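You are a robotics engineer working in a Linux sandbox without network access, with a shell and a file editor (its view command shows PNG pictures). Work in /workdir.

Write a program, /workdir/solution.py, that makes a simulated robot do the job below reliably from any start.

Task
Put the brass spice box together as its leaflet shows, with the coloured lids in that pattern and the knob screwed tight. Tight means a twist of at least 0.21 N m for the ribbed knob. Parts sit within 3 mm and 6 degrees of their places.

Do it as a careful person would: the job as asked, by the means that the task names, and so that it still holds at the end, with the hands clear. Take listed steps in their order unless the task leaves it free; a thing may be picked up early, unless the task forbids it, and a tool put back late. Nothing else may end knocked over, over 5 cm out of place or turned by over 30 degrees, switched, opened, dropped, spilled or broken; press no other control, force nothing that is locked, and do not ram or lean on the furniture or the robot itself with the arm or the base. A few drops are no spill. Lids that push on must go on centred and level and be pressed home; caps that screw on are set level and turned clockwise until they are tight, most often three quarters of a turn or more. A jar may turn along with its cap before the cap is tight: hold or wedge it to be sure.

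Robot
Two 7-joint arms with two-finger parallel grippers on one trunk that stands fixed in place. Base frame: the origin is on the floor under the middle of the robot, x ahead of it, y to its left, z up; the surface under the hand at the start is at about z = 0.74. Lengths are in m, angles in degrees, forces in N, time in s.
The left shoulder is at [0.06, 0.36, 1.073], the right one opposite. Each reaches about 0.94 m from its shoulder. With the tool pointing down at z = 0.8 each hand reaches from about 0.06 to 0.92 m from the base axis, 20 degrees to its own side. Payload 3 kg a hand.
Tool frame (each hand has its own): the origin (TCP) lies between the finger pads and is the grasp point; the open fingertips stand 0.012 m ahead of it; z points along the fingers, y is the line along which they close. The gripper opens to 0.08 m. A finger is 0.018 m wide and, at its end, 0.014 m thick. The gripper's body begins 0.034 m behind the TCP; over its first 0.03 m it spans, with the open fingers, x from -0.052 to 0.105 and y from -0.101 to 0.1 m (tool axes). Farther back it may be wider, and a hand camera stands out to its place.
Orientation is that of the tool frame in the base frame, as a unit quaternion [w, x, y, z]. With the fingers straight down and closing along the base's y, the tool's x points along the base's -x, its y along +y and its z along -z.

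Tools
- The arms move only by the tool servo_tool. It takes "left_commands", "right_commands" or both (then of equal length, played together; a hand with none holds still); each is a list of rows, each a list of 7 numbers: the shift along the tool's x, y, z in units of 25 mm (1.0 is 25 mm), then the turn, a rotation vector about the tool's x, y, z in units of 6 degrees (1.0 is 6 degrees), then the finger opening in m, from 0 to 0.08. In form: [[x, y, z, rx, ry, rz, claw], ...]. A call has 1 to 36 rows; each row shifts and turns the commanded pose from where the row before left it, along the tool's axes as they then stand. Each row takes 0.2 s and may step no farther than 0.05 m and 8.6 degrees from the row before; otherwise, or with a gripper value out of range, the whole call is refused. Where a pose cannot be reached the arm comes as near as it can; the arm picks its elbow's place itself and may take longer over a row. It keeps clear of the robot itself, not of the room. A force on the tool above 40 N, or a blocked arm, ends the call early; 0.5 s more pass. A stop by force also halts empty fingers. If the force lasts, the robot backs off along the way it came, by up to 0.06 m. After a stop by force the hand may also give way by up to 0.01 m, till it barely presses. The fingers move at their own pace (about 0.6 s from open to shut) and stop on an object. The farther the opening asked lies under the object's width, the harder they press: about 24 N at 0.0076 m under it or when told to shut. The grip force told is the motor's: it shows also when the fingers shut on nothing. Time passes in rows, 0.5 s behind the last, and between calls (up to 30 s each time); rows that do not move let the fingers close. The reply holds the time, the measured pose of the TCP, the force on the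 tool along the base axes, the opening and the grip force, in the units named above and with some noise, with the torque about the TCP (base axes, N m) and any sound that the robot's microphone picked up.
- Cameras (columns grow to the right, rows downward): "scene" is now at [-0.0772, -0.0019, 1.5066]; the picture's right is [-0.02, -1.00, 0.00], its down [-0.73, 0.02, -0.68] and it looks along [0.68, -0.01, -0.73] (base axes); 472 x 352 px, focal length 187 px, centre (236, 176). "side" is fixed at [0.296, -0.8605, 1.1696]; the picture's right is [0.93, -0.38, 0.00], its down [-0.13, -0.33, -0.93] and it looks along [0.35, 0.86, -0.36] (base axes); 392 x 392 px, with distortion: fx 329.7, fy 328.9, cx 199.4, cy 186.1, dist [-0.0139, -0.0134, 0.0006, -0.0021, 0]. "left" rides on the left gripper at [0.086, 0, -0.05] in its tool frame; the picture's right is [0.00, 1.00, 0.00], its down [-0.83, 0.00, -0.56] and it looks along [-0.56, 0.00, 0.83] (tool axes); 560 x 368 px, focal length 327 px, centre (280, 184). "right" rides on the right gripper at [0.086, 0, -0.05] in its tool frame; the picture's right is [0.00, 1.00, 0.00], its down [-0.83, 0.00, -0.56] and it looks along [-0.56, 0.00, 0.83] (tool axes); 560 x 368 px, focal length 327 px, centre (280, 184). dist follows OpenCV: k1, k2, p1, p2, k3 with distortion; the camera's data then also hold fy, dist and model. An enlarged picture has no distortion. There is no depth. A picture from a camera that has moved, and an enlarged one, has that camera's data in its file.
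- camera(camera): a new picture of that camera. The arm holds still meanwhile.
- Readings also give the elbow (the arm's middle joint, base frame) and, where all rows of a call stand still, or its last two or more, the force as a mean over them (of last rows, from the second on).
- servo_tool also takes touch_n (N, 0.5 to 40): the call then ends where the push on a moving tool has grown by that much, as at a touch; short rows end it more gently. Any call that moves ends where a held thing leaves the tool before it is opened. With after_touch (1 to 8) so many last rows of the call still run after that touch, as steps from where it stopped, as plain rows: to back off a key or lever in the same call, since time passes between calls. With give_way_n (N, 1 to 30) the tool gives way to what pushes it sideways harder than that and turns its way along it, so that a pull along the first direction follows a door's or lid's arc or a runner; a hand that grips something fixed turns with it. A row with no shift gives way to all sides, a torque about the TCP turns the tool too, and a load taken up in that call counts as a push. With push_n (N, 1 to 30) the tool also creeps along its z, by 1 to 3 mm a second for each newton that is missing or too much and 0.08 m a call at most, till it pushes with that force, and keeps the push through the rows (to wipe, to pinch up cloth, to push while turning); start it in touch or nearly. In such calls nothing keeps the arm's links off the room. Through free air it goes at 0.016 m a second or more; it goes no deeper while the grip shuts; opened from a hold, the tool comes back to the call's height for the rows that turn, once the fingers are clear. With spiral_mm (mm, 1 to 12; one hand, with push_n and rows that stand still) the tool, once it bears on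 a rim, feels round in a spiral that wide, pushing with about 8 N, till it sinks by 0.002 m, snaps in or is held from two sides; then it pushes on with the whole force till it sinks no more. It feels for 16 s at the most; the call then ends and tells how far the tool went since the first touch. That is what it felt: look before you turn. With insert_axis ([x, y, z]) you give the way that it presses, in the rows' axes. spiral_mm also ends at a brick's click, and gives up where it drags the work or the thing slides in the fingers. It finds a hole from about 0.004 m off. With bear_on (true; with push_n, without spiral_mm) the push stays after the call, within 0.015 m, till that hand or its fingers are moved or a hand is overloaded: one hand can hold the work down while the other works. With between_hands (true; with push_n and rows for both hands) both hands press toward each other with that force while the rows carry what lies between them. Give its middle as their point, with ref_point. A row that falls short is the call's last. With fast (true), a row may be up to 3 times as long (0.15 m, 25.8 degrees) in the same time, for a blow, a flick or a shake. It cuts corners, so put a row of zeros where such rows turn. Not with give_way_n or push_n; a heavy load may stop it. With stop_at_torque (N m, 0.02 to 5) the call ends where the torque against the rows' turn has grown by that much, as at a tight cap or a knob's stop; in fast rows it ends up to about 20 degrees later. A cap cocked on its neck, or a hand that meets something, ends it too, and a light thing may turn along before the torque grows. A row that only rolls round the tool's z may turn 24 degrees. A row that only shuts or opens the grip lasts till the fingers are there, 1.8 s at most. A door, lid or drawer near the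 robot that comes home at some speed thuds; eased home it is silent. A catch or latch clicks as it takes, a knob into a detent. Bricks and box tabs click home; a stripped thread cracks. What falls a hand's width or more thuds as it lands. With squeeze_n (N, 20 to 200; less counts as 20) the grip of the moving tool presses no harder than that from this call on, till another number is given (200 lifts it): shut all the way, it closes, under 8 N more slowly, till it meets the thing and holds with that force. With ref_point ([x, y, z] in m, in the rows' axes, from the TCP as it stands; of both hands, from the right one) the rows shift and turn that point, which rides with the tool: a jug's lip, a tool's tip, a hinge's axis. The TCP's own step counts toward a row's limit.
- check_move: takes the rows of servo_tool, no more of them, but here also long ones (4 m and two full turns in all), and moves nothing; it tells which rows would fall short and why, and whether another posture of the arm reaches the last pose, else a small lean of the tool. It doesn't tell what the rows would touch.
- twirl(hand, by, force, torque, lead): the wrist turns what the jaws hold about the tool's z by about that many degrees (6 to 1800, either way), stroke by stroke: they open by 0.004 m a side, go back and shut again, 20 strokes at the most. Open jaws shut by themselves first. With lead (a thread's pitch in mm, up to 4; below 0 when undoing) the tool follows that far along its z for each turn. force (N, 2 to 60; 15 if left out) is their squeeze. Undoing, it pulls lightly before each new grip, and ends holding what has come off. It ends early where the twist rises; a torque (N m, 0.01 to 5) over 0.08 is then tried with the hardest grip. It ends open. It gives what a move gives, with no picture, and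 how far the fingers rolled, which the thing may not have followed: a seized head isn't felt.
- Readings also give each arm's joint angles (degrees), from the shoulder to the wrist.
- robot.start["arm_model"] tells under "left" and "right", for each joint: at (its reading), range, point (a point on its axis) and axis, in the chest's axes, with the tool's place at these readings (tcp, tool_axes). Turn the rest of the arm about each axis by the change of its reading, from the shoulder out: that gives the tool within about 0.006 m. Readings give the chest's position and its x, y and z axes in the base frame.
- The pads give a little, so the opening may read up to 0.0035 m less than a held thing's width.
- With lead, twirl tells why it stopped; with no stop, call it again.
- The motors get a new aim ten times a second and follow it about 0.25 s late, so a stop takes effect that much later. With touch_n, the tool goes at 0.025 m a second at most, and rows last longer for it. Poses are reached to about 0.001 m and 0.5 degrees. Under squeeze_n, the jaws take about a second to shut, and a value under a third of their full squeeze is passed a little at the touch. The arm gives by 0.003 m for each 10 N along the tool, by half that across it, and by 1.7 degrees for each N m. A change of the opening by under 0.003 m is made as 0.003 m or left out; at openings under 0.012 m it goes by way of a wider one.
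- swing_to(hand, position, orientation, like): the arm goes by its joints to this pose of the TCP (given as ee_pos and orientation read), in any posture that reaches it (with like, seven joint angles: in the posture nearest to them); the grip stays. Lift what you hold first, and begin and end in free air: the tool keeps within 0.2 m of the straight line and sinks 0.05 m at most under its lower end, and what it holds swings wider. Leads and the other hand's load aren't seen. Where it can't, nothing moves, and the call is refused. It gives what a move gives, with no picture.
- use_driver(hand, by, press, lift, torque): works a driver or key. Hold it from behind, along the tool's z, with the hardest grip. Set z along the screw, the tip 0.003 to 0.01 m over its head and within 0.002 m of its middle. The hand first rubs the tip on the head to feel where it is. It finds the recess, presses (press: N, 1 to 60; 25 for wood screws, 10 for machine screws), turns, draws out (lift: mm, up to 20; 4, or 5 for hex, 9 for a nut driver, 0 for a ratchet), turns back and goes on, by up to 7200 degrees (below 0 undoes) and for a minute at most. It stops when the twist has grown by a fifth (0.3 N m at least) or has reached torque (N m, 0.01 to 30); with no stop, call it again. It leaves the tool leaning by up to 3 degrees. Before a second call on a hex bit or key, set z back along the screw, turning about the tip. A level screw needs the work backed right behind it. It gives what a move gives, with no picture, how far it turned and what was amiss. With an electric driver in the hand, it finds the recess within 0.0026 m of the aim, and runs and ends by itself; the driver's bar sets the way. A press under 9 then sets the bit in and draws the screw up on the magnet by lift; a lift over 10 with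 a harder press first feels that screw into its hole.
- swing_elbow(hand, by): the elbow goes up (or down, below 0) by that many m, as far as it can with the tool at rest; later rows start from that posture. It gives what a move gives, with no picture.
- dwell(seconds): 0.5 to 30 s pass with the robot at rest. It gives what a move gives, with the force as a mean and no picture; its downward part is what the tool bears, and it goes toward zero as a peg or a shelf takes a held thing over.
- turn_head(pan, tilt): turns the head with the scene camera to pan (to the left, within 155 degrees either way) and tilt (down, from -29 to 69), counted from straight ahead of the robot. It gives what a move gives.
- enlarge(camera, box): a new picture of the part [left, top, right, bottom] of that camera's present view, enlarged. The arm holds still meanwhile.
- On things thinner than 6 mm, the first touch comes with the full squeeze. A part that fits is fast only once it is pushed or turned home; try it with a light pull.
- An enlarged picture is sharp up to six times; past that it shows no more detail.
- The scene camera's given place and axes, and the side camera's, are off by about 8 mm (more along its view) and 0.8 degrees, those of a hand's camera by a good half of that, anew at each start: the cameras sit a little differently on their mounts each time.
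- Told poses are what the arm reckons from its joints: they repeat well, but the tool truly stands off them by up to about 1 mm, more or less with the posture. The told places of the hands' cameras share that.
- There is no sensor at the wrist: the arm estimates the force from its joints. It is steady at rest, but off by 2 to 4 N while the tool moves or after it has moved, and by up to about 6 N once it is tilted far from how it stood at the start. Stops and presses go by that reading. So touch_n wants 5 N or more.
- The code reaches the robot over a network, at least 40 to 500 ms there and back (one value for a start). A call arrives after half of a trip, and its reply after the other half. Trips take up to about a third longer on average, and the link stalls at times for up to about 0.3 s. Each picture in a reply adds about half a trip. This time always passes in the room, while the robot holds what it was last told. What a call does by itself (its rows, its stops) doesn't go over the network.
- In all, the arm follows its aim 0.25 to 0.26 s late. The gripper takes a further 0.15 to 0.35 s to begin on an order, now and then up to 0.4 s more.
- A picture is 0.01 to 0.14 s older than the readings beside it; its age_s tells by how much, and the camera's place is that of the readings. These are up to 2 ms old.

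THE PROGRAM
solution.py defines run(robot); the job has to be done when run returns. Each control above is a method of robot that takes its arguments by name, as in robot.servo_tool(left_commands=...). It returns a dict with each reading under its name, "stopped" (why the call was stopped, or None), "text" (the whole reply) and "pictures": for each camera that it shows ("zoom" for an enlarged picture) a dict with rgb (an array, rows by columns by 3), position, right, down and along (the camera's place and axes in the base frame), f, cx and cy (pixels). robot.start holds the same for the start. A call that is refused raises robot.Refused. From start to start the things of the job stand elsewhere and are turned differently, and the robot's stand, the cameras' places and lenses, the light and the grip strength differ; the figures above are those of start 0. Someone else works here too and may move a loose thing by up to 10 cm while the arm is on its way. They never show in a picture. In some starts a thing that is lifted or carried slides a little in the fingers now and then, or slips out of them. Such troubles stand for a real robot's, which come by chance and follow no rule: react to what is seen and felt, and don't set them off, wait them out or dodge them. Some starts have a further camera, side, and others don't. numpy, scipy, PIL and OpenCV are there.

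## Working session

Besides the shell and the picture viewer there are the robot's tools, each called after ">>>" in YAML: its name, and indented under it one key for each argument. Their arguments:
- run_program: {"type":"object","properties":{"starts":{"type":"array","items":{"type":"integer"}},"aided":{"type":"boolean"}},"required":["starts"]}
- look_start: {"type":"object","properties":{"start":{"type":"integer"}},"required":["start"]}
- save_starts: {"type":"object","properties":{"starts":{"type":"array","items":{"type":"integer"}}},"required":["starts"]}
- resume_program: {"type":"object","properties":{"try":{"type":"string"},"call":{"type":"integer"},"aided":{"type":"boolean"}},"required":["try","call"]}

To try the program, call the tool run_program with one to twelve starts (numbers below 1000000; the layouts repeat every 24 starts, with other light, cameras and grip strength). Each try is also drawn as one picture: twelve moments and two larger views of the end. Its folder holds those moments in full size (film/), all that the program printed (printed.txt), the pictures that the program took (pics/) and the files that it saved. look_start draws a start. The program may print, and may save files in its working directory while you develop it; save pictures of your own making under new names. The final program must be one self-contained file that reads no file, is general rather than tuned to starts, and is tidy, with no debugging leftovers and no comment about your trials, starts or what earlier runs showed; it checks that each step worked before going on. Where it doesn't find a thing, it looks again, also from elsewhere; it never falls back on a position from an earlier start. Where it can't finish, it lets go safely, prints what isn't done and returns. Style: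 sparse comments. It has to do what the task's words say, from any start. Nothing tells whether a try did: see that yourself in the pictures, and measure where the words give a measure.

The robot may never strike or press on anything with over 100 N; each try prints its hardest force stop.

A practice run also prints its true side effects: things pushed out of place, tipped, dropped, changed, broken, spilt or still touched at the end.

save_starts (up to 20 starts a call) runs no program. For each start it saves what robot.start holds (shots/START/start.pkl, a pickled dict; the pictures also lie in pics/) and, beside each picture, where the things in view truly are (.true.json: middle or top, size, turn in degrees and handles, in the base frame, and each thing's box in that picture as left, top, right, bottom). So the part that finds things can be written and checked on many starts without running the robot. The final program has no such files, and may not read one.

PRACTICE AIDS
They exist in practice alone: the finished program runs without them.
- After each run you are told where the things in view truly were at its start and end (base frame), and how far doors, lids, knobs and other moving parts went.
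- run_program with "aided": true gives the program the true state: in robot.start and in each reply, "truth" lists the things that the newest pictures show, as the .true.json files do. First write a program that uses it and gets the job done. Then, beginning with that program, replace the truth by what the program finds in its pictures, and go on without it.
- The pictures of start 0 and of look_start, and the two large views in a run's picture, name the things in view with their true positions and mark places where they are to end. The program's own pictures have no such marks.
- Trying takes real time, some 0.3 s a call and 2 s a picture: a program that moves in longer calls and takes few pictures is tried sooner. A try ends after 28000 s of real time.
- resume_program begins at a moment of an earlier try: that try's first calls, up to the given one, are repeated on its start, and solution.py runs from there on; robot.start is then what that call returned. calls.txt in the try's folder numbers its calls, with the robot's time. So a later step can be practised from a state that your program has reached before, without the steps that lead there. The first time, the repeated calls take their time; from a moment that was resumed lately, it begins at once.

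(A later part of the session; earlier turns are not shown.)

```bash
cd /workdir; cat dev/src/00_head.py dev/src/10_picture.py dev/src/20_fit.py
```

```text
"""Assembles the brass spice box after its leaflet."""
from dataclasses import dataclass, field, replace

import cv2
import numpy as np
from scipy.optimize import least_squares
from scipy.spatial.transform import Rotation

TABLE = 0.74
FINGERTIP = 0.012
DOWN = np.diag([-1.0, 1.0, -1.0])

SEAT_PITCH = 0.056
SEAT_TOP = 0.011
TIN_FLOOR = 0.004
TIN_SHOULDER = 0.022
LID_PLUG = 0.0055
GLASS_TOP = 0.039
BOSS_TOP = 0.051
STUD_TOP = 0.068


@dataclass(frozen=True)
class Shape:
    """A turned part. Edges are (radius, height, visible arc), walls (radius, foot, top)."""
    radius: float
    height: float
    edges: tuple
    walls: tuple = ()
    grip_width: float = 0.0
    grip_height: float = 0.0


SHAPES = {
    "tin": Shape(0.097, 0.031, ((0.089, 0.031, "all"), (0.091, 0.031, "all"), (0.0925, 0.0285, "all"),
                                (0.0965, 0.0235, "all"), (0.0965, 0.001, "near"), (0.089, TIN_FLOOR, "far"))),
    "seat": Shape(0.0245, SEAT_TOP, ((0.023, SEAT_TOP, "near"), (0.0216, 0.0096, "far"), (0.0245, SEAT_TOP, "all"),
                                     (0.0216, TIN_FLOOR, "far"), (0.0245, TIN_FLOOR, "near"))),
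    "cup": Shape(0.021, 0.034, ((0.021, 0.034, "all"), (0.0186, 0.034, "all"), (0.021, 0.0008, "near")),
                 ((0.021, 0.002, 0.032),), 0.042, 0.021),
    "lid": Shape(0.021, 0.020, ((0.0209, 0.0088, "far"), (0.0207, 0.0058, "near"), (0.0059, 0.0197, "far"),
                                (0.0059, 0.010, "near")), ((0.0063, 0.012, 0.018),), 0.0125, 0.012),
    "cover": Shape(0.0975, STUD_TOP, ((0.0852, GLASS_TOP, "all"), (0.094, GLASS_TOP, "all"), (0.0968, 0.0015, "near"),
                                      (0.0966, 0.032, "near"), (0.011, BOSS_TOP, "all"), (0.011, GLASS_TOP, "near")),
                   ((0.011, 0.041, 0.050),), 0.022, 0.0405),
    "stud": Shape(0.011, STUD_TOP, ((0.011, BOSS_TOP, "all"), (0.011, GLASS_TOP, "near"), (0.003, STUD_TOP, "far")),
                  ((0.011, 0.041, 0.050), (0.0038, 0.053, 0.066))),
    "washer": Shape(0.0165, 0.007, ((0.0164, 0.006, "all"), (0.0164, 0.0, "near"), (0.0045, 0.007, "all")),
                    (), 0.033, 0.002),
    "knob": Shape(0.0155, 0.029, ((0.012, 0.028, "all"), (0.009, 0.0, "near")),
                  ((0.0153, 0.016, 0.023), (0.0089, 0.001, 0.004)), 0.031, 0.011),
}
LID_COLOURS = ("white", "red", "green", "blue")


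def unit(angle):
    a = np.radians(angle)
    return np.stack([np.cos(a), np.sin(a)], -1)


def heading(vector):
    return np.degrees(np.arctan2(vector[1], vector[0]))


def wrap(angle, period=360):
    return (angle + period / 2) % period - period / 2


def gap(a, b):
    return float(np.hypot(a[0] - b[0], a[1] - b[1]))


def ramp(value, low, high):
    return np.clip((value - low) / (high - low), 0, 1)


def pose(position, yaw=0.0, lean=(0.0, 0.0)):
    """Position, yaw, and the lean of the downward axis toward x and y (degrees)."""
    return np.array([*position, yaw, *lean], float)


def turn_of(p):
    lean = Rotation.from_rotvec([p[5], -p[4], 0], degrees=True)
    return (lean * Rotation.from_euler("z", p[3], degrees=True)).as_matrix()


def tool_axes(p):
    return turn_of(p) @ DOWN


def pose_from(position, turn, near_yaw):
    down = -turn[:, 2]
    sideways = np.hypot(down[0], down[1])
    lean = down[:2] / max(sideways, 1e-9) * np.degrees(np.arctan2(sideways, -down[2]))
    yaw = heading((turn_of(pose(position, 0, lean)).T @ turn)[:, 0])
    return pose(position, near_yaw + wrap(yaw - near_yaw), lean)


def ring(radius, height, count=24):
    return np.c_[radius * unit(np.arange(count) * 360 / count), np.full(count, height)]


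def box_corners(xs, ys, zs):
    return np.stack(np.meshgrid(xs, ys, zs, indexing="ij"), -1).reshape(-1, 3).astype(float)


@dataclass(eq=False)
class Part:
    """A part of the kit; its pose is that of the middle of its foot."""
    kind: str
    colour: str
    pose: np.ndarray
    score: float = 0.0

    @property
    def shape(self):
        return SHAPES[self.kind]

    @property
    def xy(self):
        return self.pose[:2]

    def __str__(self):
        return self.kind if self.colour == "brass" else f"{self.colour} {self.kind}"

    def moved(self, new_pose):
        return replace(self, pose=np.array(new_pose, float))


def seat_offsets():
    return np.vstack([[0, 0], SEAT_PITCH * unit(np.arange(6) * 60)])


def seats_of(tin):
    """The middle seat first, then the six around it, anticlockwise."""
    return tin.xy + seat_offsets() @ turn_of(tin.pose)[:2, :2].T


class Picture:
    """A hand camera's picture, with the camera's mounting error taken out."""

    def __init__(self, shot, tool, opening, mount, tint):
        self.rgb = cv2.GaussianBlur(shot["rgb"].astype(np.float32), (0, 0), 0.6)
        self.f, self.centre = shot["f"], np.array([shot["cx"], shot["cy"]])
        self.told_eye = np.array(shot["position"])
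        self.told_axes = np.column_stack([shot["right"], shot["down"], shot["along"]])
        self.tool, self.opening = tool, opening
        self.set_mount(mount)
        self.colours = self.classify(tint)

    def set_mount(self, mount):
        self.eye, self.axes = self.mounted(mount)
        self.clear = self.mask_fingers(margin=0.002 if mount.any() else 0.007)

    def mounted(self, mount):
        return (self.told_eye + self.told_axes @ mount[:3],
                self.told_axes @ Rotation.from_rotvec(mount[3:]).as_matrix())

    def project(self, points, mount=None):
        eye, axes = (self.eye, self.axes) if mount is None else self.mounted(mount)
        local = (points - eye) @ axes
        return self.centre + self.f * local[..., :2] / np.maximum(local[..., 2:], 1e-3)

    def rays(self, pixels):
        flat = (np.asarray(pixels, float) - self.centre) / self.f
        return np.concatenate([flat, np.ones_like(flat[..., :1])], -1) @ self.axes.T

    def on_level(self, pixels, z):
        rays = self.rays(pixels)
        return self.eye + rays * (z - self.eye[2]) / np.minimum(rays[..., 2:], -1e-3)

    def sample(self, image, pixels):
        count = pixels.size // 2
        block = np.zeros((count // 512 + 1, 512, 2), np.float32)
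        block.reshape(-1, 2)[:count] = pixels.reshape(-1, 2) - 0.5
        values = cv2.remap(image, block, None, cv2.INTER_LINEAR, borderMode=cv2.BORDER_CONSTANT)
        return values.reshape(-1, *image.shape[2:])[:count].reshape(pixels.shape[:-1] + image.shape[2:])

    def shows(self, points):
        return self.sample(self.clear, self.project(points)) > 0.99

    def mask_fingers(self, margin):
        clear = np.ones(self.rgb.shape[:2], np.float32)
        inner = self.opening / 2 - margin
        blocks = ((0.009, 0.014, (-0.007, FINGERTIP + margin)), (0.011, 0.027, (-0.034, -0.022)))
        for side in (-1, 1):
            tip, root = (box_corners((-x - margin, x + margin), (side * inner, side * (inner + y + 2 * margin)), zs)
                         for x, y, zs in blocks)
            for corners in (tip, np.vstack([tip[::2], root])):
                pixels = self.project(self.tool[:3] + corners @ tool_axes(self.tool).T)
                cv2.fillConvexPoly(clear, cv2.convexHull(np.round(pixels).astype(np.int32)), 0)
        clear[:3] = clear[-3:] = clear[:, :3] = clear[:, -3:] = 0
        return clear

    def blank(self, corners):
        """Takes what lies behind a convex body out of the picture."""
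        if ((corners - self.eye) @ self.axes[:, 2]).min() > 0.01:
            cv2.fillConvexPoly(self.clear, cv2.convexHull(np.round(self.project(corners)).astype(np.int32)), 0)

    def chroma(self):
        logs = np.log(self.rgb + 4)
        return logs[..., 0] - logs[..., 1], logs[..., 2] - logs[..., 1]

    def classify(self, tint):
        red, blue = (c - t for c, t in zip(self.chroma(), tint))
        light = self.rgb.mean(2)
        usual = np.median(light)
        pale = ramp(np.hypot(red - 0.08, blue + 0.10), 0.27, 0.17)
        orange = ramp(red + 0.25 * blue, 0.26, 0.36) * ramp(-blue - 0.45 * red, 0.15, 0.35)
        brass = ramp(-blue - 0.7 * red, 0.16, 0.30) * ramp(red, -0.15, -0.03) * ramp(-blue, 0.25, 0.40) * (1 - orange)
        colours = {
            "brass": np.maximum(brass, 0.8 * ramp(self.rgb[..., :2].min(2), 215, 240)),
            "orange": orange,
            "red": ramp(red + 0.6 * blue, 0.33, 0.50) * ramp(blue + 0.5 * red, 0.0, 0.1),
            "green": ramp(-red, 0.05, 0.25) * ramp(-blue, 0.05, 0.2),
            "blue": ramp(blue, 0.08, 0.25) * ramp(blue - red, 0.35, 0.55),
            "white": pale * ramp(light / usual, 1.15, 1.4),
            "navy": ramp(blue, 0.03, 0.12),
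        }
        colours["any"] = np.max([colours[name] for name in ("brass", "orange", "red", "green", "blue")], 0)
        return {name: value.astype(np.float32) for name, value in colours.items()}


def tint_of(picture):
    """The camera's colour cast, from the table and mats that fill a wide view."""
    red, blue = picture.chroma()
    green = np.median(red + blue) / 2
    warm = np.clip(np.median(red - blue) / 2 - 0.2, -0.05, 0.05)
    return green + warm, green - warm


def outline(shape, eye):
    """Points and tangents of a shape's edges as seen from eye, all in the shape's own frame."""
    points, tangents = [], []
    for radius, height, arc in shape.edges:
        circle = ring(radius, height, int(np.clip(radius * 2400, 24, 120)))
        normals = circle * [1, 1, 0] / radius
        sight = eye - circle
        facing = (normals * sight).sum(1) / np.linalg.norm(sight, axis=1)
        keep = {"all": facing < 2, "near": facing > 0.03, "far": facing < -0.03}[arc]
        points.append(circle[keep])
        tangents.append(np.cross([0, 0, 1], normals[keep]))
    reach = np.hypot(eye[0], eye[1])
    for radius, foot, top in shape.walls:
        if reach > 0.3 * eye[2] + radius:
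            heights = np.linspace(foot, top, max(4, int((top - foot) / 0.002)))
            for side in (-1, 1):
                xy = radius * unit(heading(eye) + side * np.degrees(np.arccos(radius / reach)))
                points.append(np.array([[*xy, z] for z in heights]))
                tangents.append(np.tile([0.0, 0.0, 1.0], (len(heights), 1)))
    return np.vstack(points), np.vstack(tangents)


def sight_at(points, eye, z):
    return points[:, :2] + (eye - points)[:, :2] * ((z - points[:, 2]) / (eye[2] - points[:, 2]))[:, None]


def hidden_by(points, eye, xy, radius, foot, top):
    """Whether an upright cylinder stands between the points and the eye."""
    low = sight_at(points, eye, np.maximum(points[:, 2], foot))
    run = sight_at(points, eye, min(top, eye[2])) - low
    along = np.clip(((xy - low) * run).sum(1) / np.maximum((run ** 2).sum(1), 1e-12), 0, 1)
    return (points[:, 2] < top - 0.001) & (np.linalg.norm(low + along[:, None] * run - xy, axis=1) < radius)


def cylinders_of(part):
    x, y, z = part.pose[:3]
    if part.kind == "lid":
        return [((x, y), 0.022, z, z + 0.010), ((x, y), 0.0075, z, z + 0.021)]
    if part.kind == "cover":
        return [((x, y), 0.012, z + GLASS_TOP, z + BOSS_TOP), ((x, y), 0.005, z + BOSS_TOP, z + STUD_TOP)]
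    return [((x, y), part.shape.radius + 0.001, z, z + part.shape.height)]


def hides_itself(part, points, eye):
    """Whether a part's upper portion hides points of its own, all in the part's frame."""
    stud = (0.0046, BOSS_TOP + 0.001, STUD_TOP)
    portions = {"lid": (0.007, 0.0095, 0.021), "cover": stud, "stud": stud, "knob": (0.0145, 0.013, 0.024)}
    if part.kind not in portions:
        return np.zeros(len(points), bool)
    radius, foot, top = portions[part.kind]
    return (points[:, 2] < foot) & hidden_by(points, eye, (0, 0), radius, foot, top)


def placed(points, p):
    return p[:3] + points @ turn_of(p).T


def visible_outline(picture, part, others):
    eye = (picture.eye - part.pose[:3]) @ turn_of(part.pose)
    points, tangents = outline(part.shape, eye)
    if part.kind == "tin":
        for offset in np.c_[seat_offsets(), np.zeros(7)]:
            seat, along = outline(SHAPES["seat"], eye - offset)
            seat += offset
            keep = np.linalg.norm(sight_at(seat, eye, part.shape.height), axis=1) < 0.087
            points, tangents = np.vstack([points, seat[keep]]), np.vstack([tangents, along[keep]])
    world = placed(points, part.pose)
    keep = picture.shows(world) & ~hides_itself(part, points, eye)
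    for cylinder in [c for other in others for c in cylinders_of(other)]:
        keep &= ~hidden_by(world, picture.eye, *cylinder)
    return points[keep], tangents[keep]


def image_normals(picture, points, tangents, p):
    pixels = picture.project(placed(points, p))
    along = picture.project(placed(points + 1e-4 * tangents, p)) - pixels
    return pixels, along[:, ::-1] * [1, -1] / np.linalg.norm(along, axis=1, keepdims=True)


def edge_strength(picture, pixels, normals):
    step = picture.sample(picture.rgb, pixels + 0.7 * normals) - picture.sample(picture.rgb, pixels - 0.7 * normals)
    return np.linalg.norm(step, axis=-1)


def pixels_per_metre(picture, part):
    return picture.f / max((part.pose[:3] + [0, 0, part.shape.height / 2] - picture.eye) @ picture.axes[:, 2], 0.03)


def slide(picture, part, others, span, shifts=None):
    """Shifts a part over a grid to where its edges lie best on the picture's."""
    points, tangents = visible_outline(picture, part, others)
    if len(points) < 12:
        return part
    if shifts is None:
        step = max(0.8 / pixels_per_metre(picture, part), span / 12)
        line = np.arange(-round(span / step), round(span / step) + 1) * step
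        shifts = box_corners(line, line, [0.0])
    _, normals = image_normals(picture, points, tangents, part.pose)
    strength = edge_strength(picture, picture.project(placed(points, part.pose) + shifts[:, None]), normals)
    best = shifts[np.argmax((strength / (strength + 25)).mean(1))]
    return part.moved(part.pose + [*best, 0, 0, 0])


@dataclass
class Match:
    """Model points paired with the picture's edges."""
    picture: Picture
    points: np.ndarray
    pixels: np.ndarray
    normals: np.ndarray
    weights: np.ndarray

    def misses(self, p, mount=None):
        return ((self.picture.project(placed(self.points, p), mount) - self.pixels) * self.normals).sum(1)


def match_edges(picture, part, others, window):
    points, tangents = visible_outline(picture, part, others)
    if len(points) < 12:
        return None
    pixels, normals = image_normals(picture, points, tangents, part.pose)
    offsets = np.arange(-window, window + 0.01, 0.25)
    strength = edge_strength(picture, pixels[:, None] + offsets[:, None] * normals[:, None], normals[:, None])
    peaks = (strength[:, 1:-1] >= strength[:, :-2]) & (strength[:, 1:-1] > strength[:, 2:])
    merit = peaks * np.sqrt(strength[:, 1:-1]) * np.exp(-(offsets[1:-1] / window) ** 2)
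    best = merit.argmax(1) + 1
    peak = strength[np.arange(len(best)), best] * (merit.max(1) > 0)
    return Match(picture, points, pixels + offsets[best, None] * normals, normals, ramp(peak, 3, 20))


XY, XYZ, XY_YAW, FREE = (0, 1), (0, 1, 2), (0, 1, 3), (0, 1, 2, 4, 5)
POSE_UNITS = np.array([0.001, 0.001, 0.001, 1.0, 1.0, 1.0])


def refine(picture, part, others=(), free=XY):
    """Fits the part to the picture's edges; its score becomes the share of its outline that is borne out."""
    free = list(free)
    scale = pixels_per_metre(picture, part)
    for window in (max(2.5, 0.0012 * scale), max(2.0, 0.0007 * scale), max(1.5, 0.0005 * scale)):
        match = match_edges(picture, part, others, window)
        if match is None:
            return replace(part, score=0.0)

        def shifted(change):
            p = part.pose.copy()
            p[free] += change * POSE_UNITS[free]
            return p

        fit = least_squares(lambda c: np.r_[match.weights * match.misses(shifted(c)), 0.2 * c],
                            np.zeros(len(free)), loss="cauchy", f_scale=window / 4, max_nfev=12)
        part = part.moved(shifted(fit.x))
    tolerance = max(0.8, 0.0003 * scale)
    return replace(part, score=float(np.mean(match.weights * (np.abs(match.misses(part.pose)) < tolerance))))


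def turn_tin(picture, tin, others=()):
    """Finds which way the seats lie."""
    def merit(candidate):
        points, tangents = visible_outline(picture, candidate, others)
        if len(points) < 12:
            return 0
        strength = edge_strength(picture, *image_normals(picture, points, tangents, candidate.pose))
        return np.mean(strength / (strength + 25))
    return max((tin.moved(tin.pose + [0, 0, 0, turn, 0, 0]) for turn in np.arange(-30, 30, 1.5)), key=merit)


def fit_held(picture, part):
    """Fits a part between the fingers, where it may have slid along the pads or swung about the line of closing."""
    line = np.linspace(-0.009, 0.009, 19)
    shifts = box_corners(line, (-0.001, 0.0, 0.001), line) @ tool_axes(picture.tool).T
    trials = [refine(picture, refine(picture, start, (), XYZ), (), FREE) for start in (part, slide(picture, part, (), 0, shifts))]
    return trials[trials[1].score > trials[0].score + 0.05]
```

```bash
cd /workdir; cat dev/src/30_find.py dev/src/40_calibrate.py dev/src/45_clear.py dev/src/50_arm.py dev/e9.py
```

```text
@dataclass(frozen=True)
class Board:
    """A leaflet on its stand: its foot runs from the right corner to the left one, and it leans back."""
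    right: np.ndarray
    left: np.ndarray

    SLOPE, LENGTH, DEPTH = 60, 0.31, 0.195

    @property
    def width(self):
        return gap(self.left, self.right)

    @property
    def axes(self):
        """Rows: backward, leftward, upward."""
        x, y = (self.left - self.right) / self.width
        return np.array([[y, -x, 0], [x, y, 0], [0, 0, 1]])

    def face(self, leftward, upward):
        back, rise = unit(self.SLOPE)
        return np.r_[self.right, TABLE] + np.stack([upward * back, leftward, upward * rise], -1) @ self.axes

    def corners(self, margin):
        across = (-margin, self.width + margin)
        plate = np.r_[self.right, TABLE] + box_corners((-margin, self.DEPTH + margin), across, [0.0]) @ self.axes
        return np.vstack([plate, self.face(np.array(across), np.full(2, self.LENGTH))])

    def distance(self, points):
        back, left, up = np.moveaxis((points - np.r_[self.right, TABLE]) @ self.axes.T, -1, 0)
        cos, sin = unit(self.SLOPE)
        front = np.maximum(up * cos - back * sin, up - self.LENGTH * sin)
        beside = np.abs(left - self.width / 2) - self.width / 2
        return np.where((front > 0) & (beside > 0), np.hypot(front, beside), np.maximum(front, beside))


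def seen_mean(pictures, colour, points):
    """The mean strength of a colour at the points, over the pictures that show them."""
    total, count = 0, 0
    for picture in pictures:
        pixels = picture.project(points)
        clear = picture.sample(picture.clear, pixels) > 0.99
        total, count = total + clear * picture.sample(picture.colours[colour], pixels), count + clear
    return total / np.maximum(count, 1), count > 0


def find_boards(pictures):
    """Looks for long straight lines where paper meets the table."""
    xs, ys = np.arange(0.6, 1.0, 0.002), np.arange(-0.9, 0.7, 0.004)
    paper, seen = seen_mean(pictures, "white", box_corners(xs, ys, [TABLE]).reshape(len(xs), len(ys), 3))
    evidence = np.where(seen & np.roll(seen, 4, 0), np.roll(paper, -1, 0) - np.roll(paper, 3, 0) - 0.3, -0.02)
    boards = []
    while len(boards) < 3:
        best = (12, None, None)
        for slope in np.arange(-0.3, 0.3, 0.01):
            rows = np.arange(-150, len(xs) + 150)[:, None] + np.round(slope * ys / 0.002).astype(int)
            inside = (rows >= 4) & (rows < len(xs) - 1)
            sums = np.cumsum(np.where(inside, evidence[rows * inside, np.arange(len(ys))], -1), 1)
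            gains = sums - np.minimum.accumulate(sums, 1)
            line, last = np.unravel_index(gains.argmax(), gains.shape)
            if gains[line, last] > best[0]:
                first = sums[line, :last].argmin() + 1
                best = (gains[line, last], rows[line, [first, last]], [first, last])
        if best[1] is None:
            break
        right, left = np.c_[xs[best[1]] - 0.002, ys[best[2]] + [-0.002, 0.002]]
        boards.append(Board(right, left))
        evidence[:, (ys > right[1] - 0.08) & (ys < left[1] + 0.08)] = -1
    return boards


def marks_of(kind, colour):
    """Rings that tell a part: (colour, radius, height on the near side, height on the far side, weight)."""
    brass = "brass"
    return {
        "tin": [(brass, 0.087, 0.015, 0.025, 0.4), (brass, 0.06, 0.01, 0.01, 0.3), (brass, 0.03, 0.01, 0.01, 0.3),
                (brass, 0.106, 0.0, 0.031, -0.9)],
        "cover": [(brass, 0.091, 0.037, 0.037, 0.8), (brass, 0.006, 0.046, 0.046, 0.2), (brass, 0.106, 0.0, 0.039, -0.7),
                  (brass, 0.05, 0.039, 0.039, -0.5)],
        "cup": [(brass, 0.018, 0.004, 0.033, 0.7), (brass, 0.009, 0.017, 0.017, 0.3), (brass, 0.0255, 0.0, 0.034, -0.8)],
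        "lid": [(colour, 0.0175, 0.009, 0.009, 0.45), (colour, 0.013, 0.010, 0.010, 0.2), (brass, 0.003, 0.017, 0.017, 0.35),
                (colour, 0.026, 0.004, 0.009, -0.7), (colour, 0.003, 0.017, 0.017, -0.2 * (colour != "white"))],
        "washer": [("orange", 0.0125, 0.006, 0.006, 0.6), ("orange", 0.008, 0.006, 0.006, 0.4),
                   ("orange", 0.021, 0.0, 0.006, -0.8), ("orange", 0.001, 0.006, 0.006, -0.2)],
        "knob": [(brass, 0.0115, 0.017, 0.023, 0.6), (brass, 0.002, 0.027, 0.027, 0.4), (brass, 0.0195, 0.004, 0.026, -0.9),
                 ("navy", 0.028, 0.0, 0.0, -0.35)],
    }[kind]


def likeness(picture, kind, colour, feet):
    """How much the picture looks like the part at each of the feet, and how much of the part it would show."""
    toward = picture.eye[:2] - feet[:, :2]
    score, shown = np.zeros(len(feet)), np.ones(len(feet))
    for name, radius, near, far, weight in marks_of(kind, colour):
        circle = ring(radius, 0, 6 if radius < 0.005 else 16 if radius < 0.04 else 32)
        points = feet[:, None] + circle
        points[..., 2] += np.where(toward @ circle[:, :2].T > 0, near, far)
        pixels = picture.project(points)
        clear = picture.sample(picture.clear, pixels) > 0.99
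        score += weight * (picture.sample(picture.colours[name], pixels) * clear).sum(1) / np.maximum(clear.sum(1), 1)
        shown = np.minimum(shown, clear.mean(1))
    return score, ramp(shown, 0.45, 0.9)


def candidates(pictures, kind, colour, low, high, z=TABLE):
    """The places within a rectangle that look most like the part, best first."""
    shape = SHAPES[kind]
    step = 0.006 if shape.radius > 0.05 else 0.003
    feet = box_corners(np.arange(low[0], high[0], step), np.arange(low[1], high[1], step), [z])
    name, radius, near, _, _ = marks_of(kind, colour)[0]
    probes = feet[:, None] + ring(radius, near, 5)
    strength, seen = seen_mean(pictures, name, probes)
    feet = feet[strength.sum(1) > 0.35 * np.maximum(seen.sum(1), 1)]
    if not len(feet):
        return []
    scores, weights = np.moveaxis([likeness(picture, kind, colour, feet) for picture in pictures], 1, 0)
    merit = (scores * weights).sum(0) / np.maximum(weights.sum(0), 0.6)
    found = []
    while merit.max() > 0.3:
        best = merit.argmax()
        found.append(Part(kind, colour, pose(feet[best]), merit[best]))
        merit[np.linalg.norm(feet - feet[best], axis=1) < 1.5 * shape.radius] = 0
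    return found


MOUNT_UNITS = np.array([0.001] * 3 + [np.radians(0.1)] * 3)
MOUNT_PRIOR = np.array([0.3] * 3 + [0.6] * 3)


def softened(misses, slack):
    return np.sign(misses) * slack * np.sqrt(np.log1p((misses / slack) ** 2))


def adjust(pictures, tins, mount, rounds):
    """Fits the camera's mount and one pose of the tin to all pictures, beginning from one pose per picture."""
    def unpack(values):
        return values[:6] * MOUNT_UNITS, pose([*values[6:8] / 1000, TABLE], values[8])

    def misses(values):
        mount, p = unpack(values)
        edges = np.concatenate([m.weights * m.misses(p, mount) for m in matches])
        return np.r_[softened(edges, slack), MOUNT_PRIOR * values[:6]]

    guess = np.r_[mount / MOUNT_UNITS, np.mean([tin.xy for tin in tins], 0) * 1000, tins[0].pose[3]]
    for window, slack in rounds:
        matches = [m for m in (match_edges(picture, tin, (), window) for picture, tin in zip(pictures, tins)) if m]
        if len(matches) < 3:
            return mount, replace(tins[0], score=0.0)
        guess = least_squares(misses, guess, max_nfev=8).x
        mount, p = unpack(guess)
        tins = [tins[0].moved(p)] * len(pictures)
        for picture in pictures:
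            picture.set_mount(mount)
    return mount, replace(tins[0], score=np.mean([np.mean(m.weights * (np.abs(m.misses(p)) < 0.8)) for m in matches]))


def calibrate(pictures, tin):
    """Solves for a camera's mounting error from pictures of the tin taken from several sides."""
    trials = []
    for ahead in np.linspace(-0.018, 0.018, 7):
        mount = np.array([0, 0, ahead, 0, 0, 0])
        for picture in pictures:
            picture.set_mount(mount)
        tins = [slide(picture, slide(picture, tin, (), 0.018), (), 0.003) for picture in pictures]
        trials.append(adjust(pictures, tins, mount, ((3.0, 3.0), (3.0, 1.0), (2.0, 0.6))))
    mount, tin = max(trials, key=lambda trial: trial[1].score)
    for picture in pictures:
        picture.set_mount(mount)
    return adjust(pictures, [tin] * len(pictures), mount, ((3.0, 1.0), (2.0, 0.5), (1.5, 0.4), (1.5, 0.4)))


def shell(xs, ys, zs, spacing):
    """Points on the faces of a box."""
    points = box_corners(*(np.linspace(*span, int(abs(span[1] - span[0]) / spacing) + 2) for span in (xs, ys, zs)))
    return points[((points == points.min(0)) | (points == points.max(0))).any(1)]


def hand_points(opening):
    inner = opening / 2
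    finger = np.vstack([shell((-0.009, 0.009), (inner, inner + 0.0136), (-0.007, FINGERTIP), 0.008),
                        shell((-0.0105, 0.0105), (inner + 0.01, inner + 0.026), (-0.034, -0.022), 0.015)])
    return np.vstack([finger, finger * [1, -1, 1], HAND_BODY])


HAND_BODY = np.vstack([shell((-0.022, 0.022), (-0.102, 0.102), (-0.06, -0.034), 0.02),
                       shell((-0.032, 0.032), (-0.102, 0.102), (-0.10, -0.075), 0.035),
                       shell((-0.052, -0.03), (-0.018, 0.018), (-0.088, -0.042), 0.025),
                       shell((0.068, 0.106), (-0.018, 0.018), (-0.088, -0.045), 0.025),
                       *(ring(0.055, z, 12) for z in (-0.12, -0.16, -0.2, -0.25))])


def tubes_of(part):
    """A part as upright tubes: (x, y, inner radius, outer radius, top)."""
    x, y, z = part.pose[:3]
    tubes = {"tin": [(0.089, 0.097, 0.031), (-1, 0.097, SEAT_TOP)],
             "lid": [(-1, 0.0215, 0.010), (-1, 0.0065, 0.020)],
             "cover": [(-1, 0.0975, GLASS_TOP), (-1, 0.011, BOSS_TOP), (-1, 0.004, 0.067)]}
    return [(x, y, inner, outer, z + top) for inner, outer, top in
            tubes.get(part.kind, [(-1, part.shape.radius, part.shape.height)])]


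def clearance(points, parts, boards):
    """The least distance from each cloud of points to the parts and the leaflets."""
    least = np.min([board.distance(points).min(-1) for board in boards] + [np.full(points.shape[:-2], 0.05)], 0)
    tubes = np.array([tube for part in parts for tube in tubes_of(part)]).reshape(-1, 5)
    low = points[..., (points[..., 2] < tubes[:, 4].max(initial=0) + 0.03).reshape(-1, points.shape[-2]).any(0), :]
    for x, y, inner, outer, top in tubes if low.size else ():
        radius = np.hypot(low[..., 0] - x, low[..., 1] - y)
        beside, above = np.maximum(inner - radius, radius - outer), low[..., 2] - top
        away = np.where((beside > 0) & (above > 0), np.hypot(beside, above), np.maximum(beside, above))
        least = np.minimum(least, away.min(-1))
    return least


def at_poses(points, poses):
    return np.array([p[:3] + points @ tool_axes(p).T for p in poses])


class Mishap(Exception):
    """Something did not go as planned."""


def path_through(poses, step, turn=8.4):
    path = [poses[0]]
    for goal in poses[1:]:
        change = goal - path[-1]
        count = int(max(np.linalg.norm(change[:3]) / step, (abs(change[3]) + np.hypot(*change[4:])) / turn)) + 1
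        path += list(path[-1] + change * np.arange(1, count + 1)[:, None] / count)
    return path


def shifted(p, shift):
    return p + np.r_[shift, np.zeros(6 - len(shift))]


def raised(p, height):
    return shifted(p, (0, 0, height))


class Arm:
    FLANGE, WRIST_OFFSET, STRETCH = 0.207, 0.088, 0.7194
    ROLL_RANGE = (-209, 119)

    def __init__(self, robot, side, readings):
        self.robot, self.side, self.readings = robot, side, readings
        self.sign = 1 if side == "left" else -1
        self.shoulder = np.array([0.06, 0.36 * self.sign, 1.073])
        self.claw = min(self.read("opening"), 0.08)
        self.mount, self.tint = np.zeros(6), None
        self.grip = None

    def read(self, name):
        return self.readings[f"{self.side}_{name}"]

    def call(self, name, **arguments):
        try:
            reply = getattr(self.robot, name)(**arguments)
        except self.robot.Refused as refusal:
            self.readings.update(self.robot.dwell(seconds=0.5))
            raise Mishap(f"the robot refused a call: {refusal}") from refusal
        self.readings.update(reply)
        return reply

    @property
    def pose(self):
        w, x, y, z = self.read("orientation")
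        position = np.array(self.read("ee_pos"))
        near_yaw = self.bearing(position) + self.sign * self.read("joint angles")[6]
        return pose_from(position, Rotation.from_quat([x, y, z, w]).as_matrix() @ DOWN, near_yaw)

    def bearing(self, p):
        return heading(p[:2] - self.shoulder[:2])

    def slack(self, p):
        """How much farther the arm could stretch from this pose."""
        along = tool_axes(p)[:, 2]
        line = p[:3] - self.FLANGE * along - self.shoulder
        ahead = line @ along
        return self.STRETCH - np.hypot(ahead, np.linalg.norm(line - ahead * along) - self.WRIST_OFFSET)

    def roll(self, p):
        """About where the last joint stands at this pose."""
        outward = (p[:3] - self.shoulder) @ turn_of(p)
        plain = p[3] - self.bearing(p)
        return self.sign * (plain + wrap(-heading(outward) - plain))

    def reaches(self, p, slack=0.01, spare_roll=15):
        low, high = self.ROLL_RANGE
        return self.slack(p) > slack and low + spare_roll < self.roll(p) < high - spare_roll

    def rows(self, path):
        rows = []
        for start, end in zip(path, path[1:]):
            axes = tool_axes(start)
            turn = Rotation.from_matrix(axes.T @ tool_axes(end)).as_rotvec(degrees=True)
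            rows.append(np.r_[(end - start)[:3] @ axes / 0.025, turn / 6, self.claw].tolist())
        return rows

    def play(self, rows, **options):
        """Returns why the arm stopped, if it did."""
        for first in range(0, len(rows), 36):
            stopped = self.call("servo_tool", **{f"{self.side}_commands": rows[first:first + 36]}, **options)["stopped"]
            if stopped:
                return stopped
        return None

    def move(self, *poses, step=0.04, **options):
        return self.play(self.rows(path_through([self.pose, *poses, poses[-1]], step)), **options)

    def go(self, *poses, step=0.04):
        stopped = self.move(*poses, step=step)
        if stopped or self.miss(poses[-1]) > 0.012:
            raise Mishap(f"the {self.side} arm fell short: {stopped}")

    def miss(self, goal):
        """The distance to a pose, with a degree counted as a millimetre."""
        return np.linalg.norm((goal - self.pose) / POSE_UNITS) / 1000

    def settle(self, goal, within=0.0005):
        for _ in range(3):
            if self.miss(goal) > within:
                self.go(goal, step=0.015)

    def feel(self, goal, force=7):
        """Moves slowly to the goal or to a touch, and returns how far it stays off."""
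        for touch in (force, force + 3):
            if not self.move(goal, step=0.004, touch_n=touch) or np.linalg.norm((goal - self.pose)[:3]) < 0.002:
                break
        return np.linalg.norm((goal - self.pose)[:3])

    def set_claw(self, opening, **options):
        self.claw = opening
        self.play([[0.0] * 6 + [opening]] * 2, **options)

    def look(self):
        shot = self.call("camera", camera=self.side)["pictures"][self.side]
        return Picture(shot, self.pose, self.read("opening"), self.mount, self.tint)


def grasp_pose(part, yaw, lean=(0, 0), aside=0.0):
    p = pose((0, 0, 0), yaw, lean)
    axes = tool_axes(p)
    contact = axes @ [0.006 * np.clip(-4 * axes[2, 0], -1, 1), aside, FINGERTIP]
    drop = 0.009 * abs(axes[2, 0]) - FINGERTIP * axes[2, 2]
    p[:3] = part.pose[:3] + [-contact[0], -contact[1], part.shape.grip_height + drop]
    return p
def run(robot):
    f=open('log.txt','w'); rd=dict(robot.start); R=Arm(robot,'right',rd)
    q=Part('lid','red',pose([0.942,-0.275,0.74])); az=R.bearing(q.pose)
    R.go(pose([0.7,-0.3,0.95]))
    first=True
    for t,d,fl,aside in [(48,0,180,0),(54,0,180,0),(54,10,180,0),(54,20,180,0),(54,30,180,0),(54,30,-180,0),(54,40,-180,0),(57,45,-180,0.015),(57,45,-180,-0.015),(50,50,-180,0)]:
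        g=grasp_pose(q,az+d+fl,t*unit(az+d),aside)
        path=path_through([R.pose,shifted(g,(-0.15,0,0.12)),raised(g,0.06),g],0.1,25)
        r=robot.check_move(right_commands=R.rows(path))
        print(t,d,fl,aside,'slack %.1f roll %.0f'%(R.slack(g)*1000,R.roll(g)),len(path),r['text'][:700],file=f)
        if first: print({k:v for k,v in r.items() if k!='text'},file=f); first=False
    f.close()
```

```bash
cd /workdir; ls dev; cat dev/e8.py; cat dev/t16.py dev/t_b.py dev/t_f.py dev/util.py
```

```text
arm0.py
base.py
cal.pkl
cal0r.npy
cal16.pkl
e1.py
e2.py
e3.py
e4.py
e5.py
e5h.py
e6.py
e6h.py
e7.py
e8.py
e9.py
fit1.py
fitlib.py
mk.sh
mont.py
prof.py
src
t16.py
t_b.py
t_c2.py
t_cal.py
t_col2.py
t_colour.py
t_d2.py
t_d3.py
t_dims.py
t_f.py
t_far.py
t_far2.py
t_far3.py
t_h.py
t_lens.py
t_prof.py
t_true.py
t_v.py
t_wk.py
truecal.pkl
util.py
v.py
wk16.pkl
def run(robot):
    io=IO(robot); L,R=Arm(io,'left'),Arm(io,'right')
    T=robot.start['truth']; pickle.dump(T,open('truth.pkl','wb'))
    def shot(a,name):
        r=io.call('camera',camera=a.side); p=r['pictures'][a.side]; p['side']=a.side; p['tool']=a.pose(); p['opening']=a.read('opening'); p['truth']=r.get('truth')
        pickle.dump(p,open(f'{a.side}_{name}.pkl','wb')); return p
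    tin=np.array([t['centre'] for t in T if 'tin' in t['name']][0])
    L.move(pose([0.4,0.45,1.05]))
    for a in (R,L):
        sg=a.sign
        a.move(pose([0.45,0.2*sg,1.08],0,(-25,0)),claw=0,hold=1); shot(a,'s0')
        a.move(pose([0.64,0.2*sg,1.1],0,(-5,0)),hold=1); shot(a,'s1')
        az=a.bearing(tin)
        for k,(dy,z,back,side) in enumerate([(90,0.92,0.04,0.07),(0,0.86,0.0,0),(-90,0.92,0.04,-0.07),(-180,0.86,0.0,0)]):
            yaw=az+sg*dy
            P=tin[:2]-back*unit(yaw)+side*sg*unit(yaw+90)*-1
            d=P-a.shoulder; P=a.shoulder+d*min(1,0.68/np.linalg.norm(d)); P[0]=min(P[0],0.64)
            a.move(pose([*P,z],yaw),hold=1); shot(a,f'c{k}')
        a.move(pose([0.4,0.45*sg,1.05]))
from t_cal import *
from t_true import topart
S16={int(d.split('start')[-1]):d for d in sorted(glob.glob('/workdir/runs/016_start*'),key=lambda d:int(d.split('start')[-1]))}
def raw(s,n): return pickle.load(open(f'{S16[s]}/{n}.pkl','rb'))
def P16(s,n,mount=np.zeros(6)):
    p=raw(s,n); side=n.split('_')[0]
    q=raw(s,side+'_s1'); t=tint_of(Picture(q,q['tool'],q['opening'],np.zeros(6),(0,0)))
    return Picture(p,p['tool'],p['opening'],mount,t)
def T16(s):
    seen={}
    for f in [None]+sorted(glob.glob(S16[s]+'/*_[sc]?.pkl')):
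        tr=pickle.load(open(S16[s]+'/truth.pkl','rb')) if f is None else pickle.load(open(f,'rb'))['truth']
        for t in tr or []: seen[(t['name'],tuple(np.round(t['centre'],3)))]=t
    return list(seen.values())
if __name__=='__main__':
  true=pickle.load(open('truecal.pkl','rb')); out={}
  import time
  for s in S16:
   for side in ('right','left'):
    t=[t for t in T16(s) if 'tin' in t['name']][0]
    ps=[P16(s,f'{side}_c{k}') for k in range(4)]
    tins=[]; t0=time.time()
    for p in ps:
        q=Part('tin','brass',pose([*t['centre'][:2],TABLE],t['yaw']))
        q=slide(p,q,(),0.012)
        for i in range(2): q=refine(p,q,(),(0,1,2,3,4,5))
        tins.append(q)
    m,tin=calibrate(ps,tins)
    out[s,side]=(m,tin.pose)
    print(s,side[0],np.round([q.score for q in tins],2),np.round(m[:3]*1000,1),np.round(np.degrees(m[3:]),2),'err',np.round((tin.xy-t['centre'][:2])*1000,1),round(wrap(tin.pose[3]-t['yaw'],60),1),round(tin.score,2),round(time.time()-t0,1))
    if side=='right' and s in true: print('      true',np.round(true[s][:3]*1000,1),np.round(np.degrees(true[s][3:]),2))
    if s==0: save('a'+side,grid([draw(p,[tin],1.2) for p in ps],2))
  pickle.dump(out,open('cal16.pkl','wb'))
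from t16 import *
import time
cal=pickle.load(open('cal16.pkl','rb'))
def pics(s,names=('s0','s1','c0','c1','c2','c3')): return [P16(s,f'{side}_{n}',cal[s,side][0]) for side in('right','left') for n in names]
if __name__=='__main__':
  ims=[]
  for s in S16:
    ps=pics(s,('s0','s1')); t0=time.time(); B=find_boards(ps)
    print(s,round(time.time()-t0,1),[(b.right.round(3).tolist(),b.left.round(3).tolist(),round(b.width,3),round(heading(b.axes[0]),1)) for b in B])
    p=ps[1]; im=np.clip(p.rgb,0,255).astype(np.uint8)
    for b in B:
        cv2.polylines(im,[cv2.convexHull(p.project(b.corners(0)).astype(np.int32))],True,(0,255,255),1)
    ims.append(im[::-1,::-1][:230])
  save('a',grid(ims,3))
from t_b import *
import sys
KINDS=[('cup','brass',7),('lid','white',1),('lid','red',2),('lid','green',2),('lid','blue',2),('washer','orange',1),('knob','brass',1)]
for s in S16:
    ps=pics(s,('s0','s1')); B=find_boards(ps); T=[topart(t) for t in T16(s)]; t0=time.time()
    for p in ps:
        for b in B: p.blank(b.corners(0.002))
    out=[]
    for k in('tin','cover'):
        C=candidates(ps,k,'brass',(0.25,-0.6),(1.0,0.6)); t=[q for q in T if q.kind==k][0]
        out.append(f"{k} {C[0].score:.2f}/{C[1].score if len(C)>1 else 0:.2f} e{gap(C[0].xy,t.xy)*1000:.0f}")
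        for p in ps: p.blank(C[0].pose[:3]+np.vstack([ring(0.099,0),ring(0.099,0.04 if k=='cover' else 0.031)]))
    for k,c,n in KINDS:
        C=candidates(ps,k,c,(0.25,-0.6),(1.0,0.6)); tt=[q for q in T if q.kind==k and (k!='lid' or q.colour==c)]
        if tt:
            good=[max([q.score for q in C if gap(q.xy,t.xy)<0.006],default=0) for t in tt]; bad=[q for q in C if min(gap(q.xy,t.xy) for t in tt)>0.006]
            out.append(f"{c[0] if k=='lid' else k} {min(good):.2f}/"+(f"{bad[0].score:.2f}@{bad[0].xy.round(2)}" if bad else '-'))
        else: out.append(k[0].upper()+' '+' '.join(f"{q.score:.2f}@{q.xy.round(2)}" for q in C[:2]))
    print(s,round(time.time()-t0,1),'|'.join(out))
import pickle, numpy as np, cv2, json
def load(s): return pickle.load(open(f'/workdir/shots/{s}/start.pkl','rb'))
def truth(s):
    seen={}
    for c in load(s)['pictures']:
        for t in json.load(open(f'/workdir/shots/{s}/pics/000_{c}.true.json'))['things']:
            seen[(t['name'],tuple(t['centre']))]=t
    return list(seen.values())
def proj(p,X):
    d=np.asarray(X,float)-p['position']; z=d@p['along']
    return np.stack([p['cx']+p['f']*(d@p['right'])/z,p['cy']+p['f']*(d@p['down'])/z],-1)
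def ray(p,u,v):
    return p['along']+(u-p['cx'])/p['f']*p['right']+(v-p['cy'])/p['f']*p['down']
def onz(p,u,v,z):
    r=ray(p,u,v); return p['position']+r*(z-p['position'][2])/r[2]
def ortho(p,z,x0,x1,y0,y1,res):
    xs=np.arange(x1,x0,-res); ys=np.arange(y1,y0,-res)
    X=np.stack([*np.meshgrid(xs,ys,indexing='ij'),np.full((len(xs),len(ys)),z)],-1)
    uv=proj(p,X).astype(np.float32)-0.5
    return cv2.remap(p['rgb'],uv[...,0],uv[...,1],cv2.INTER_CUBIC)
def save(n,im): cv2.imwrite(f'/workdir/view/{n}.png',np.ascontiguousarray(im[:,:,::-1]))
def grid(ims,n):
    h=max(i.shape[0] for i in ims); w=max(i.shape[1] for i in ims)
    ims=[np.pad(i,((0,h-i.shape[0]),(0,w-i.shape[1]),(0,0))) for i in ims]
    while len(ims)%n: ims.append(np.zeros_like(ims[0]))
    return np.vstack([np.hstack(ims[i:i+n]) for i in range(0,len(ims),n)])
import glob
SETS={int(d.split('start')[-1]):d for d in sorted(glob.glob('/workdir/runs/00[67]_start*'))}
def pic(s,n): return pickle.load(open(f'{SETS[s]}/{n}.pkl','rb'))
```

```bash
cd /workdir; cat dev/e6h.py dev/e7.py | cut -c1-220; sed -n 1,200p dev/arm0.py | cut -c1-200 | head -120
```

```text
    d=unit(-90); tilt=78; lean=-d*tilt; yaw=-90
    tip=np.array([*(stud+0.086*d),0.801+0.009]); z=frame(yaw,lean)[:,2]
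    R.move(pose([0.48,-0.3,0.95],-60),claw=0.0)
    g=pose(tip-0.012*z+[0,-0.03,0.03],yaw,lean); R.move(g); shot(R,'r0')
    g=pose(tip-0.012*z+[0,0,0.012],yaw,lean); R.move(g)
    r=io.call('camera',camera='scene'); pickle.dump(r['pictures']['scene'],open('scene.pkl','wb'))
    g=g.copy(); g[2]-=0.03; R.move(g,step=0.004,touch_n=8); shot(R,'r1')
    Rm=frame(R.aim[3],R.aim[4:]); ax=Rm.T@[0,0,-1]
    r=io.call('servo_tool',right_commands=[[0,0,0,0,0,0,0.0]]*8,push_n=12,insert_axis=[float(v) for v in ax],bear_on=True); print(txt(r),R.pose().round(4),R.read('wrist_force'),R.read('elbow'))
    tz=lambda:a.read('wrist_torque')[2]
    def rows(rs,**kw):
        r=io.call('servo_tool',left_commands=[[0,0,float(z),0,0,float(t)/6,float(c)] for z,t,c in rs],**kw); return r
    # yaw 0 now
    dz=0.000625/0.025
    for k in range(11):
        n=3 if k==0 else 8
        r=rows([(dz if k else 0,0,0)]+[(0,22.5,0)]*n); t1=tz(); F=a.read('wrist_force'); p=a.pose()
        r2=rows([(0,0,0.04)]); t2=tz()
        print(k,p.round(4).tolist(),F,t1,t2,txt(r),a.read('joint angles'),r['clock'],cov(shot(a,f's{k}'))[-1][1:3])
        rows([(0,-22.5,0.04)]*8+[(0,0,0.04),(0,0,0)])
    for st in range(3):
        for i in range(10):
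            r=rows([(0,6,0)]*3); t1=tz(); F=R.read('wrist_force'); y1=a.pose()[3]; op=a.read('opening'); sx=txt(r)
            p=a.cam(f'z{st}_{i}',box=[230,240,340,345])
            r=rows([(0,0,0.04)]); t2=tz(); F2=R.read('wrist_force'); y2=a.pose()[3]
            r=rows([(0,0,0)]); t3=tz()
            print(st,i,'yaw %.2f %.2f'%(y1,y2),'tz',t1,t2,t3,'d %.2f'%(t1-t2),'Fx',F[0],F2[0],'op',op,'z',a.pose()[2],sx,cov(shot(a,'tmp'))[-1][2])
        rows([(0,0,0.04)]+[(0,-22.5,0.04)]*8+[(0,0,0.04),(0,0,0)])
import numpy as np, cv2, pickle, time
from scipy.spatial.transform import Rotation as Rot
def print(*a):
    with open('log.txt','a') as f: f.write(' '.join(map(str,a))+'\n')
DOWN=np.diag([-1.,1,-1])
def frame(yaw,lean):
    return (Rot.from_rotvec([lean[1],-lean[0],0],degrees=True)*Rot.from_euler('z',yaw,degrees=True)).as_matrix()@DOWN
def pose(p,yaw=0,lean=(0,0)): return np.array([*p,yaw,*lean],float)
def unit(a): return np.array([np.cos(np.radians(a)),np.sin(np.radians(a))])
class IO:
    def __init__(s,robot): s.robot=robot; s.last=robot.start
    def call(s,name,**kw):
        r=getattr(s.robot,name)(**kw)
        if 'left_ee_pos' in r: s.last=r
        return r
class Arm:
    def __init__(s,io,side):
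        s.io,s.side=io,side; s.sign=1 if side=='left' else -1
        s.shoulder=np.array([0.06,0.36*s.sign]); s.claw=min(0.08,s.read('opening')); s.aim=np.zeros(6); s.aim=s.pose()
    def read(s,k): return s.io.last[f'{s.side}_{k}']
    def pose(s):
        w,x,y,z=s.read('orientation'); R=Rot.from_quat([x,y,z,w]).as_matrix()
        h=R[:2,2]; n=np.linalg.norm(h); lean=h/max(n,1e-9)*np.degrees(np.arctan2(n,-R[2,2]))
        F=frame(0,lean); M=F.T@R; yaw=-np.degrees(np.arctan2(M[1,0],M[0,0]))
        yaw=s.aim[3]+(yaw-s.aim[3]+180)%360-180
        return pose(s.read('ee_pos'),yaw,lean)
    def bearing(s,p): d=np.array(p[:2])-s.shoulder; return np.degrees(np.arctan2(d[1],d[0]))
    def move(s,goal,claw=None,step=0.04,hold=0,**kw):
        if claw is not None: s.claw=claw
        d=goal-s.aim
        n=max(1,int(np.ceil(max(np.linalg.norm(d[:3])/step,np.linalg.norm(d[3:])/8))))
        P=[s.aim+d*i/n for i in range(n+1)]+[goal]*hold
        rows=[]
        for a,b in zip(P,P[1:]):
            Ra,Rb=frame(a[3],a[4:]),frame(b[3],b[4:])
            rows.append([float(v) for v in (*(Ra.T@(b[:3]-a[:3])/0.025),*(Rot.from_matrix(Ra.T@Rb).as_rotvec(degrees=True)/6),s.claw)])
        s.aim=goal.copy()
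        while rows:
            r=s.io.call('servo_tool',**{s.side+'_commands':rows[:36]},**kw); rows=rows[36:]
            if r['stopped']: break
        e=s.pose()-goal
        print('move',s.side,np.round(goal,4).tolist(),'err',np.round(e[:3]*1000,1),np.round(e[3:],2),'F',s.read('wrist_force'),s.read('wrist_torque')[2],'op',s.read('opening'),s.read('gripper_force'),
        if r['stopped'] or np.linalg.norm(e[:3])>0.005 or np.linalg.norm(e[3:])>3:
            print('   !!',[l for l in r['text'].split('\n') if not l.startswith(('left_','right_','chest','head','clock'))]); s.aim=s.pose()
        return r
    def cam(s,name=None,box=None):
        r=s.io.call('camera',camera=s.side) if box is None else s.io.call('enlarge',camera=s.side,box=box)
        p=r['pictures']['zoom' if box is not None else s.side]; p['side']=s.side; p['tool']=s.pose(); p['opening']=s.read('opening')
        if name: pickle.dump(p,open(name+'.pkl','wb'))
        return p
```

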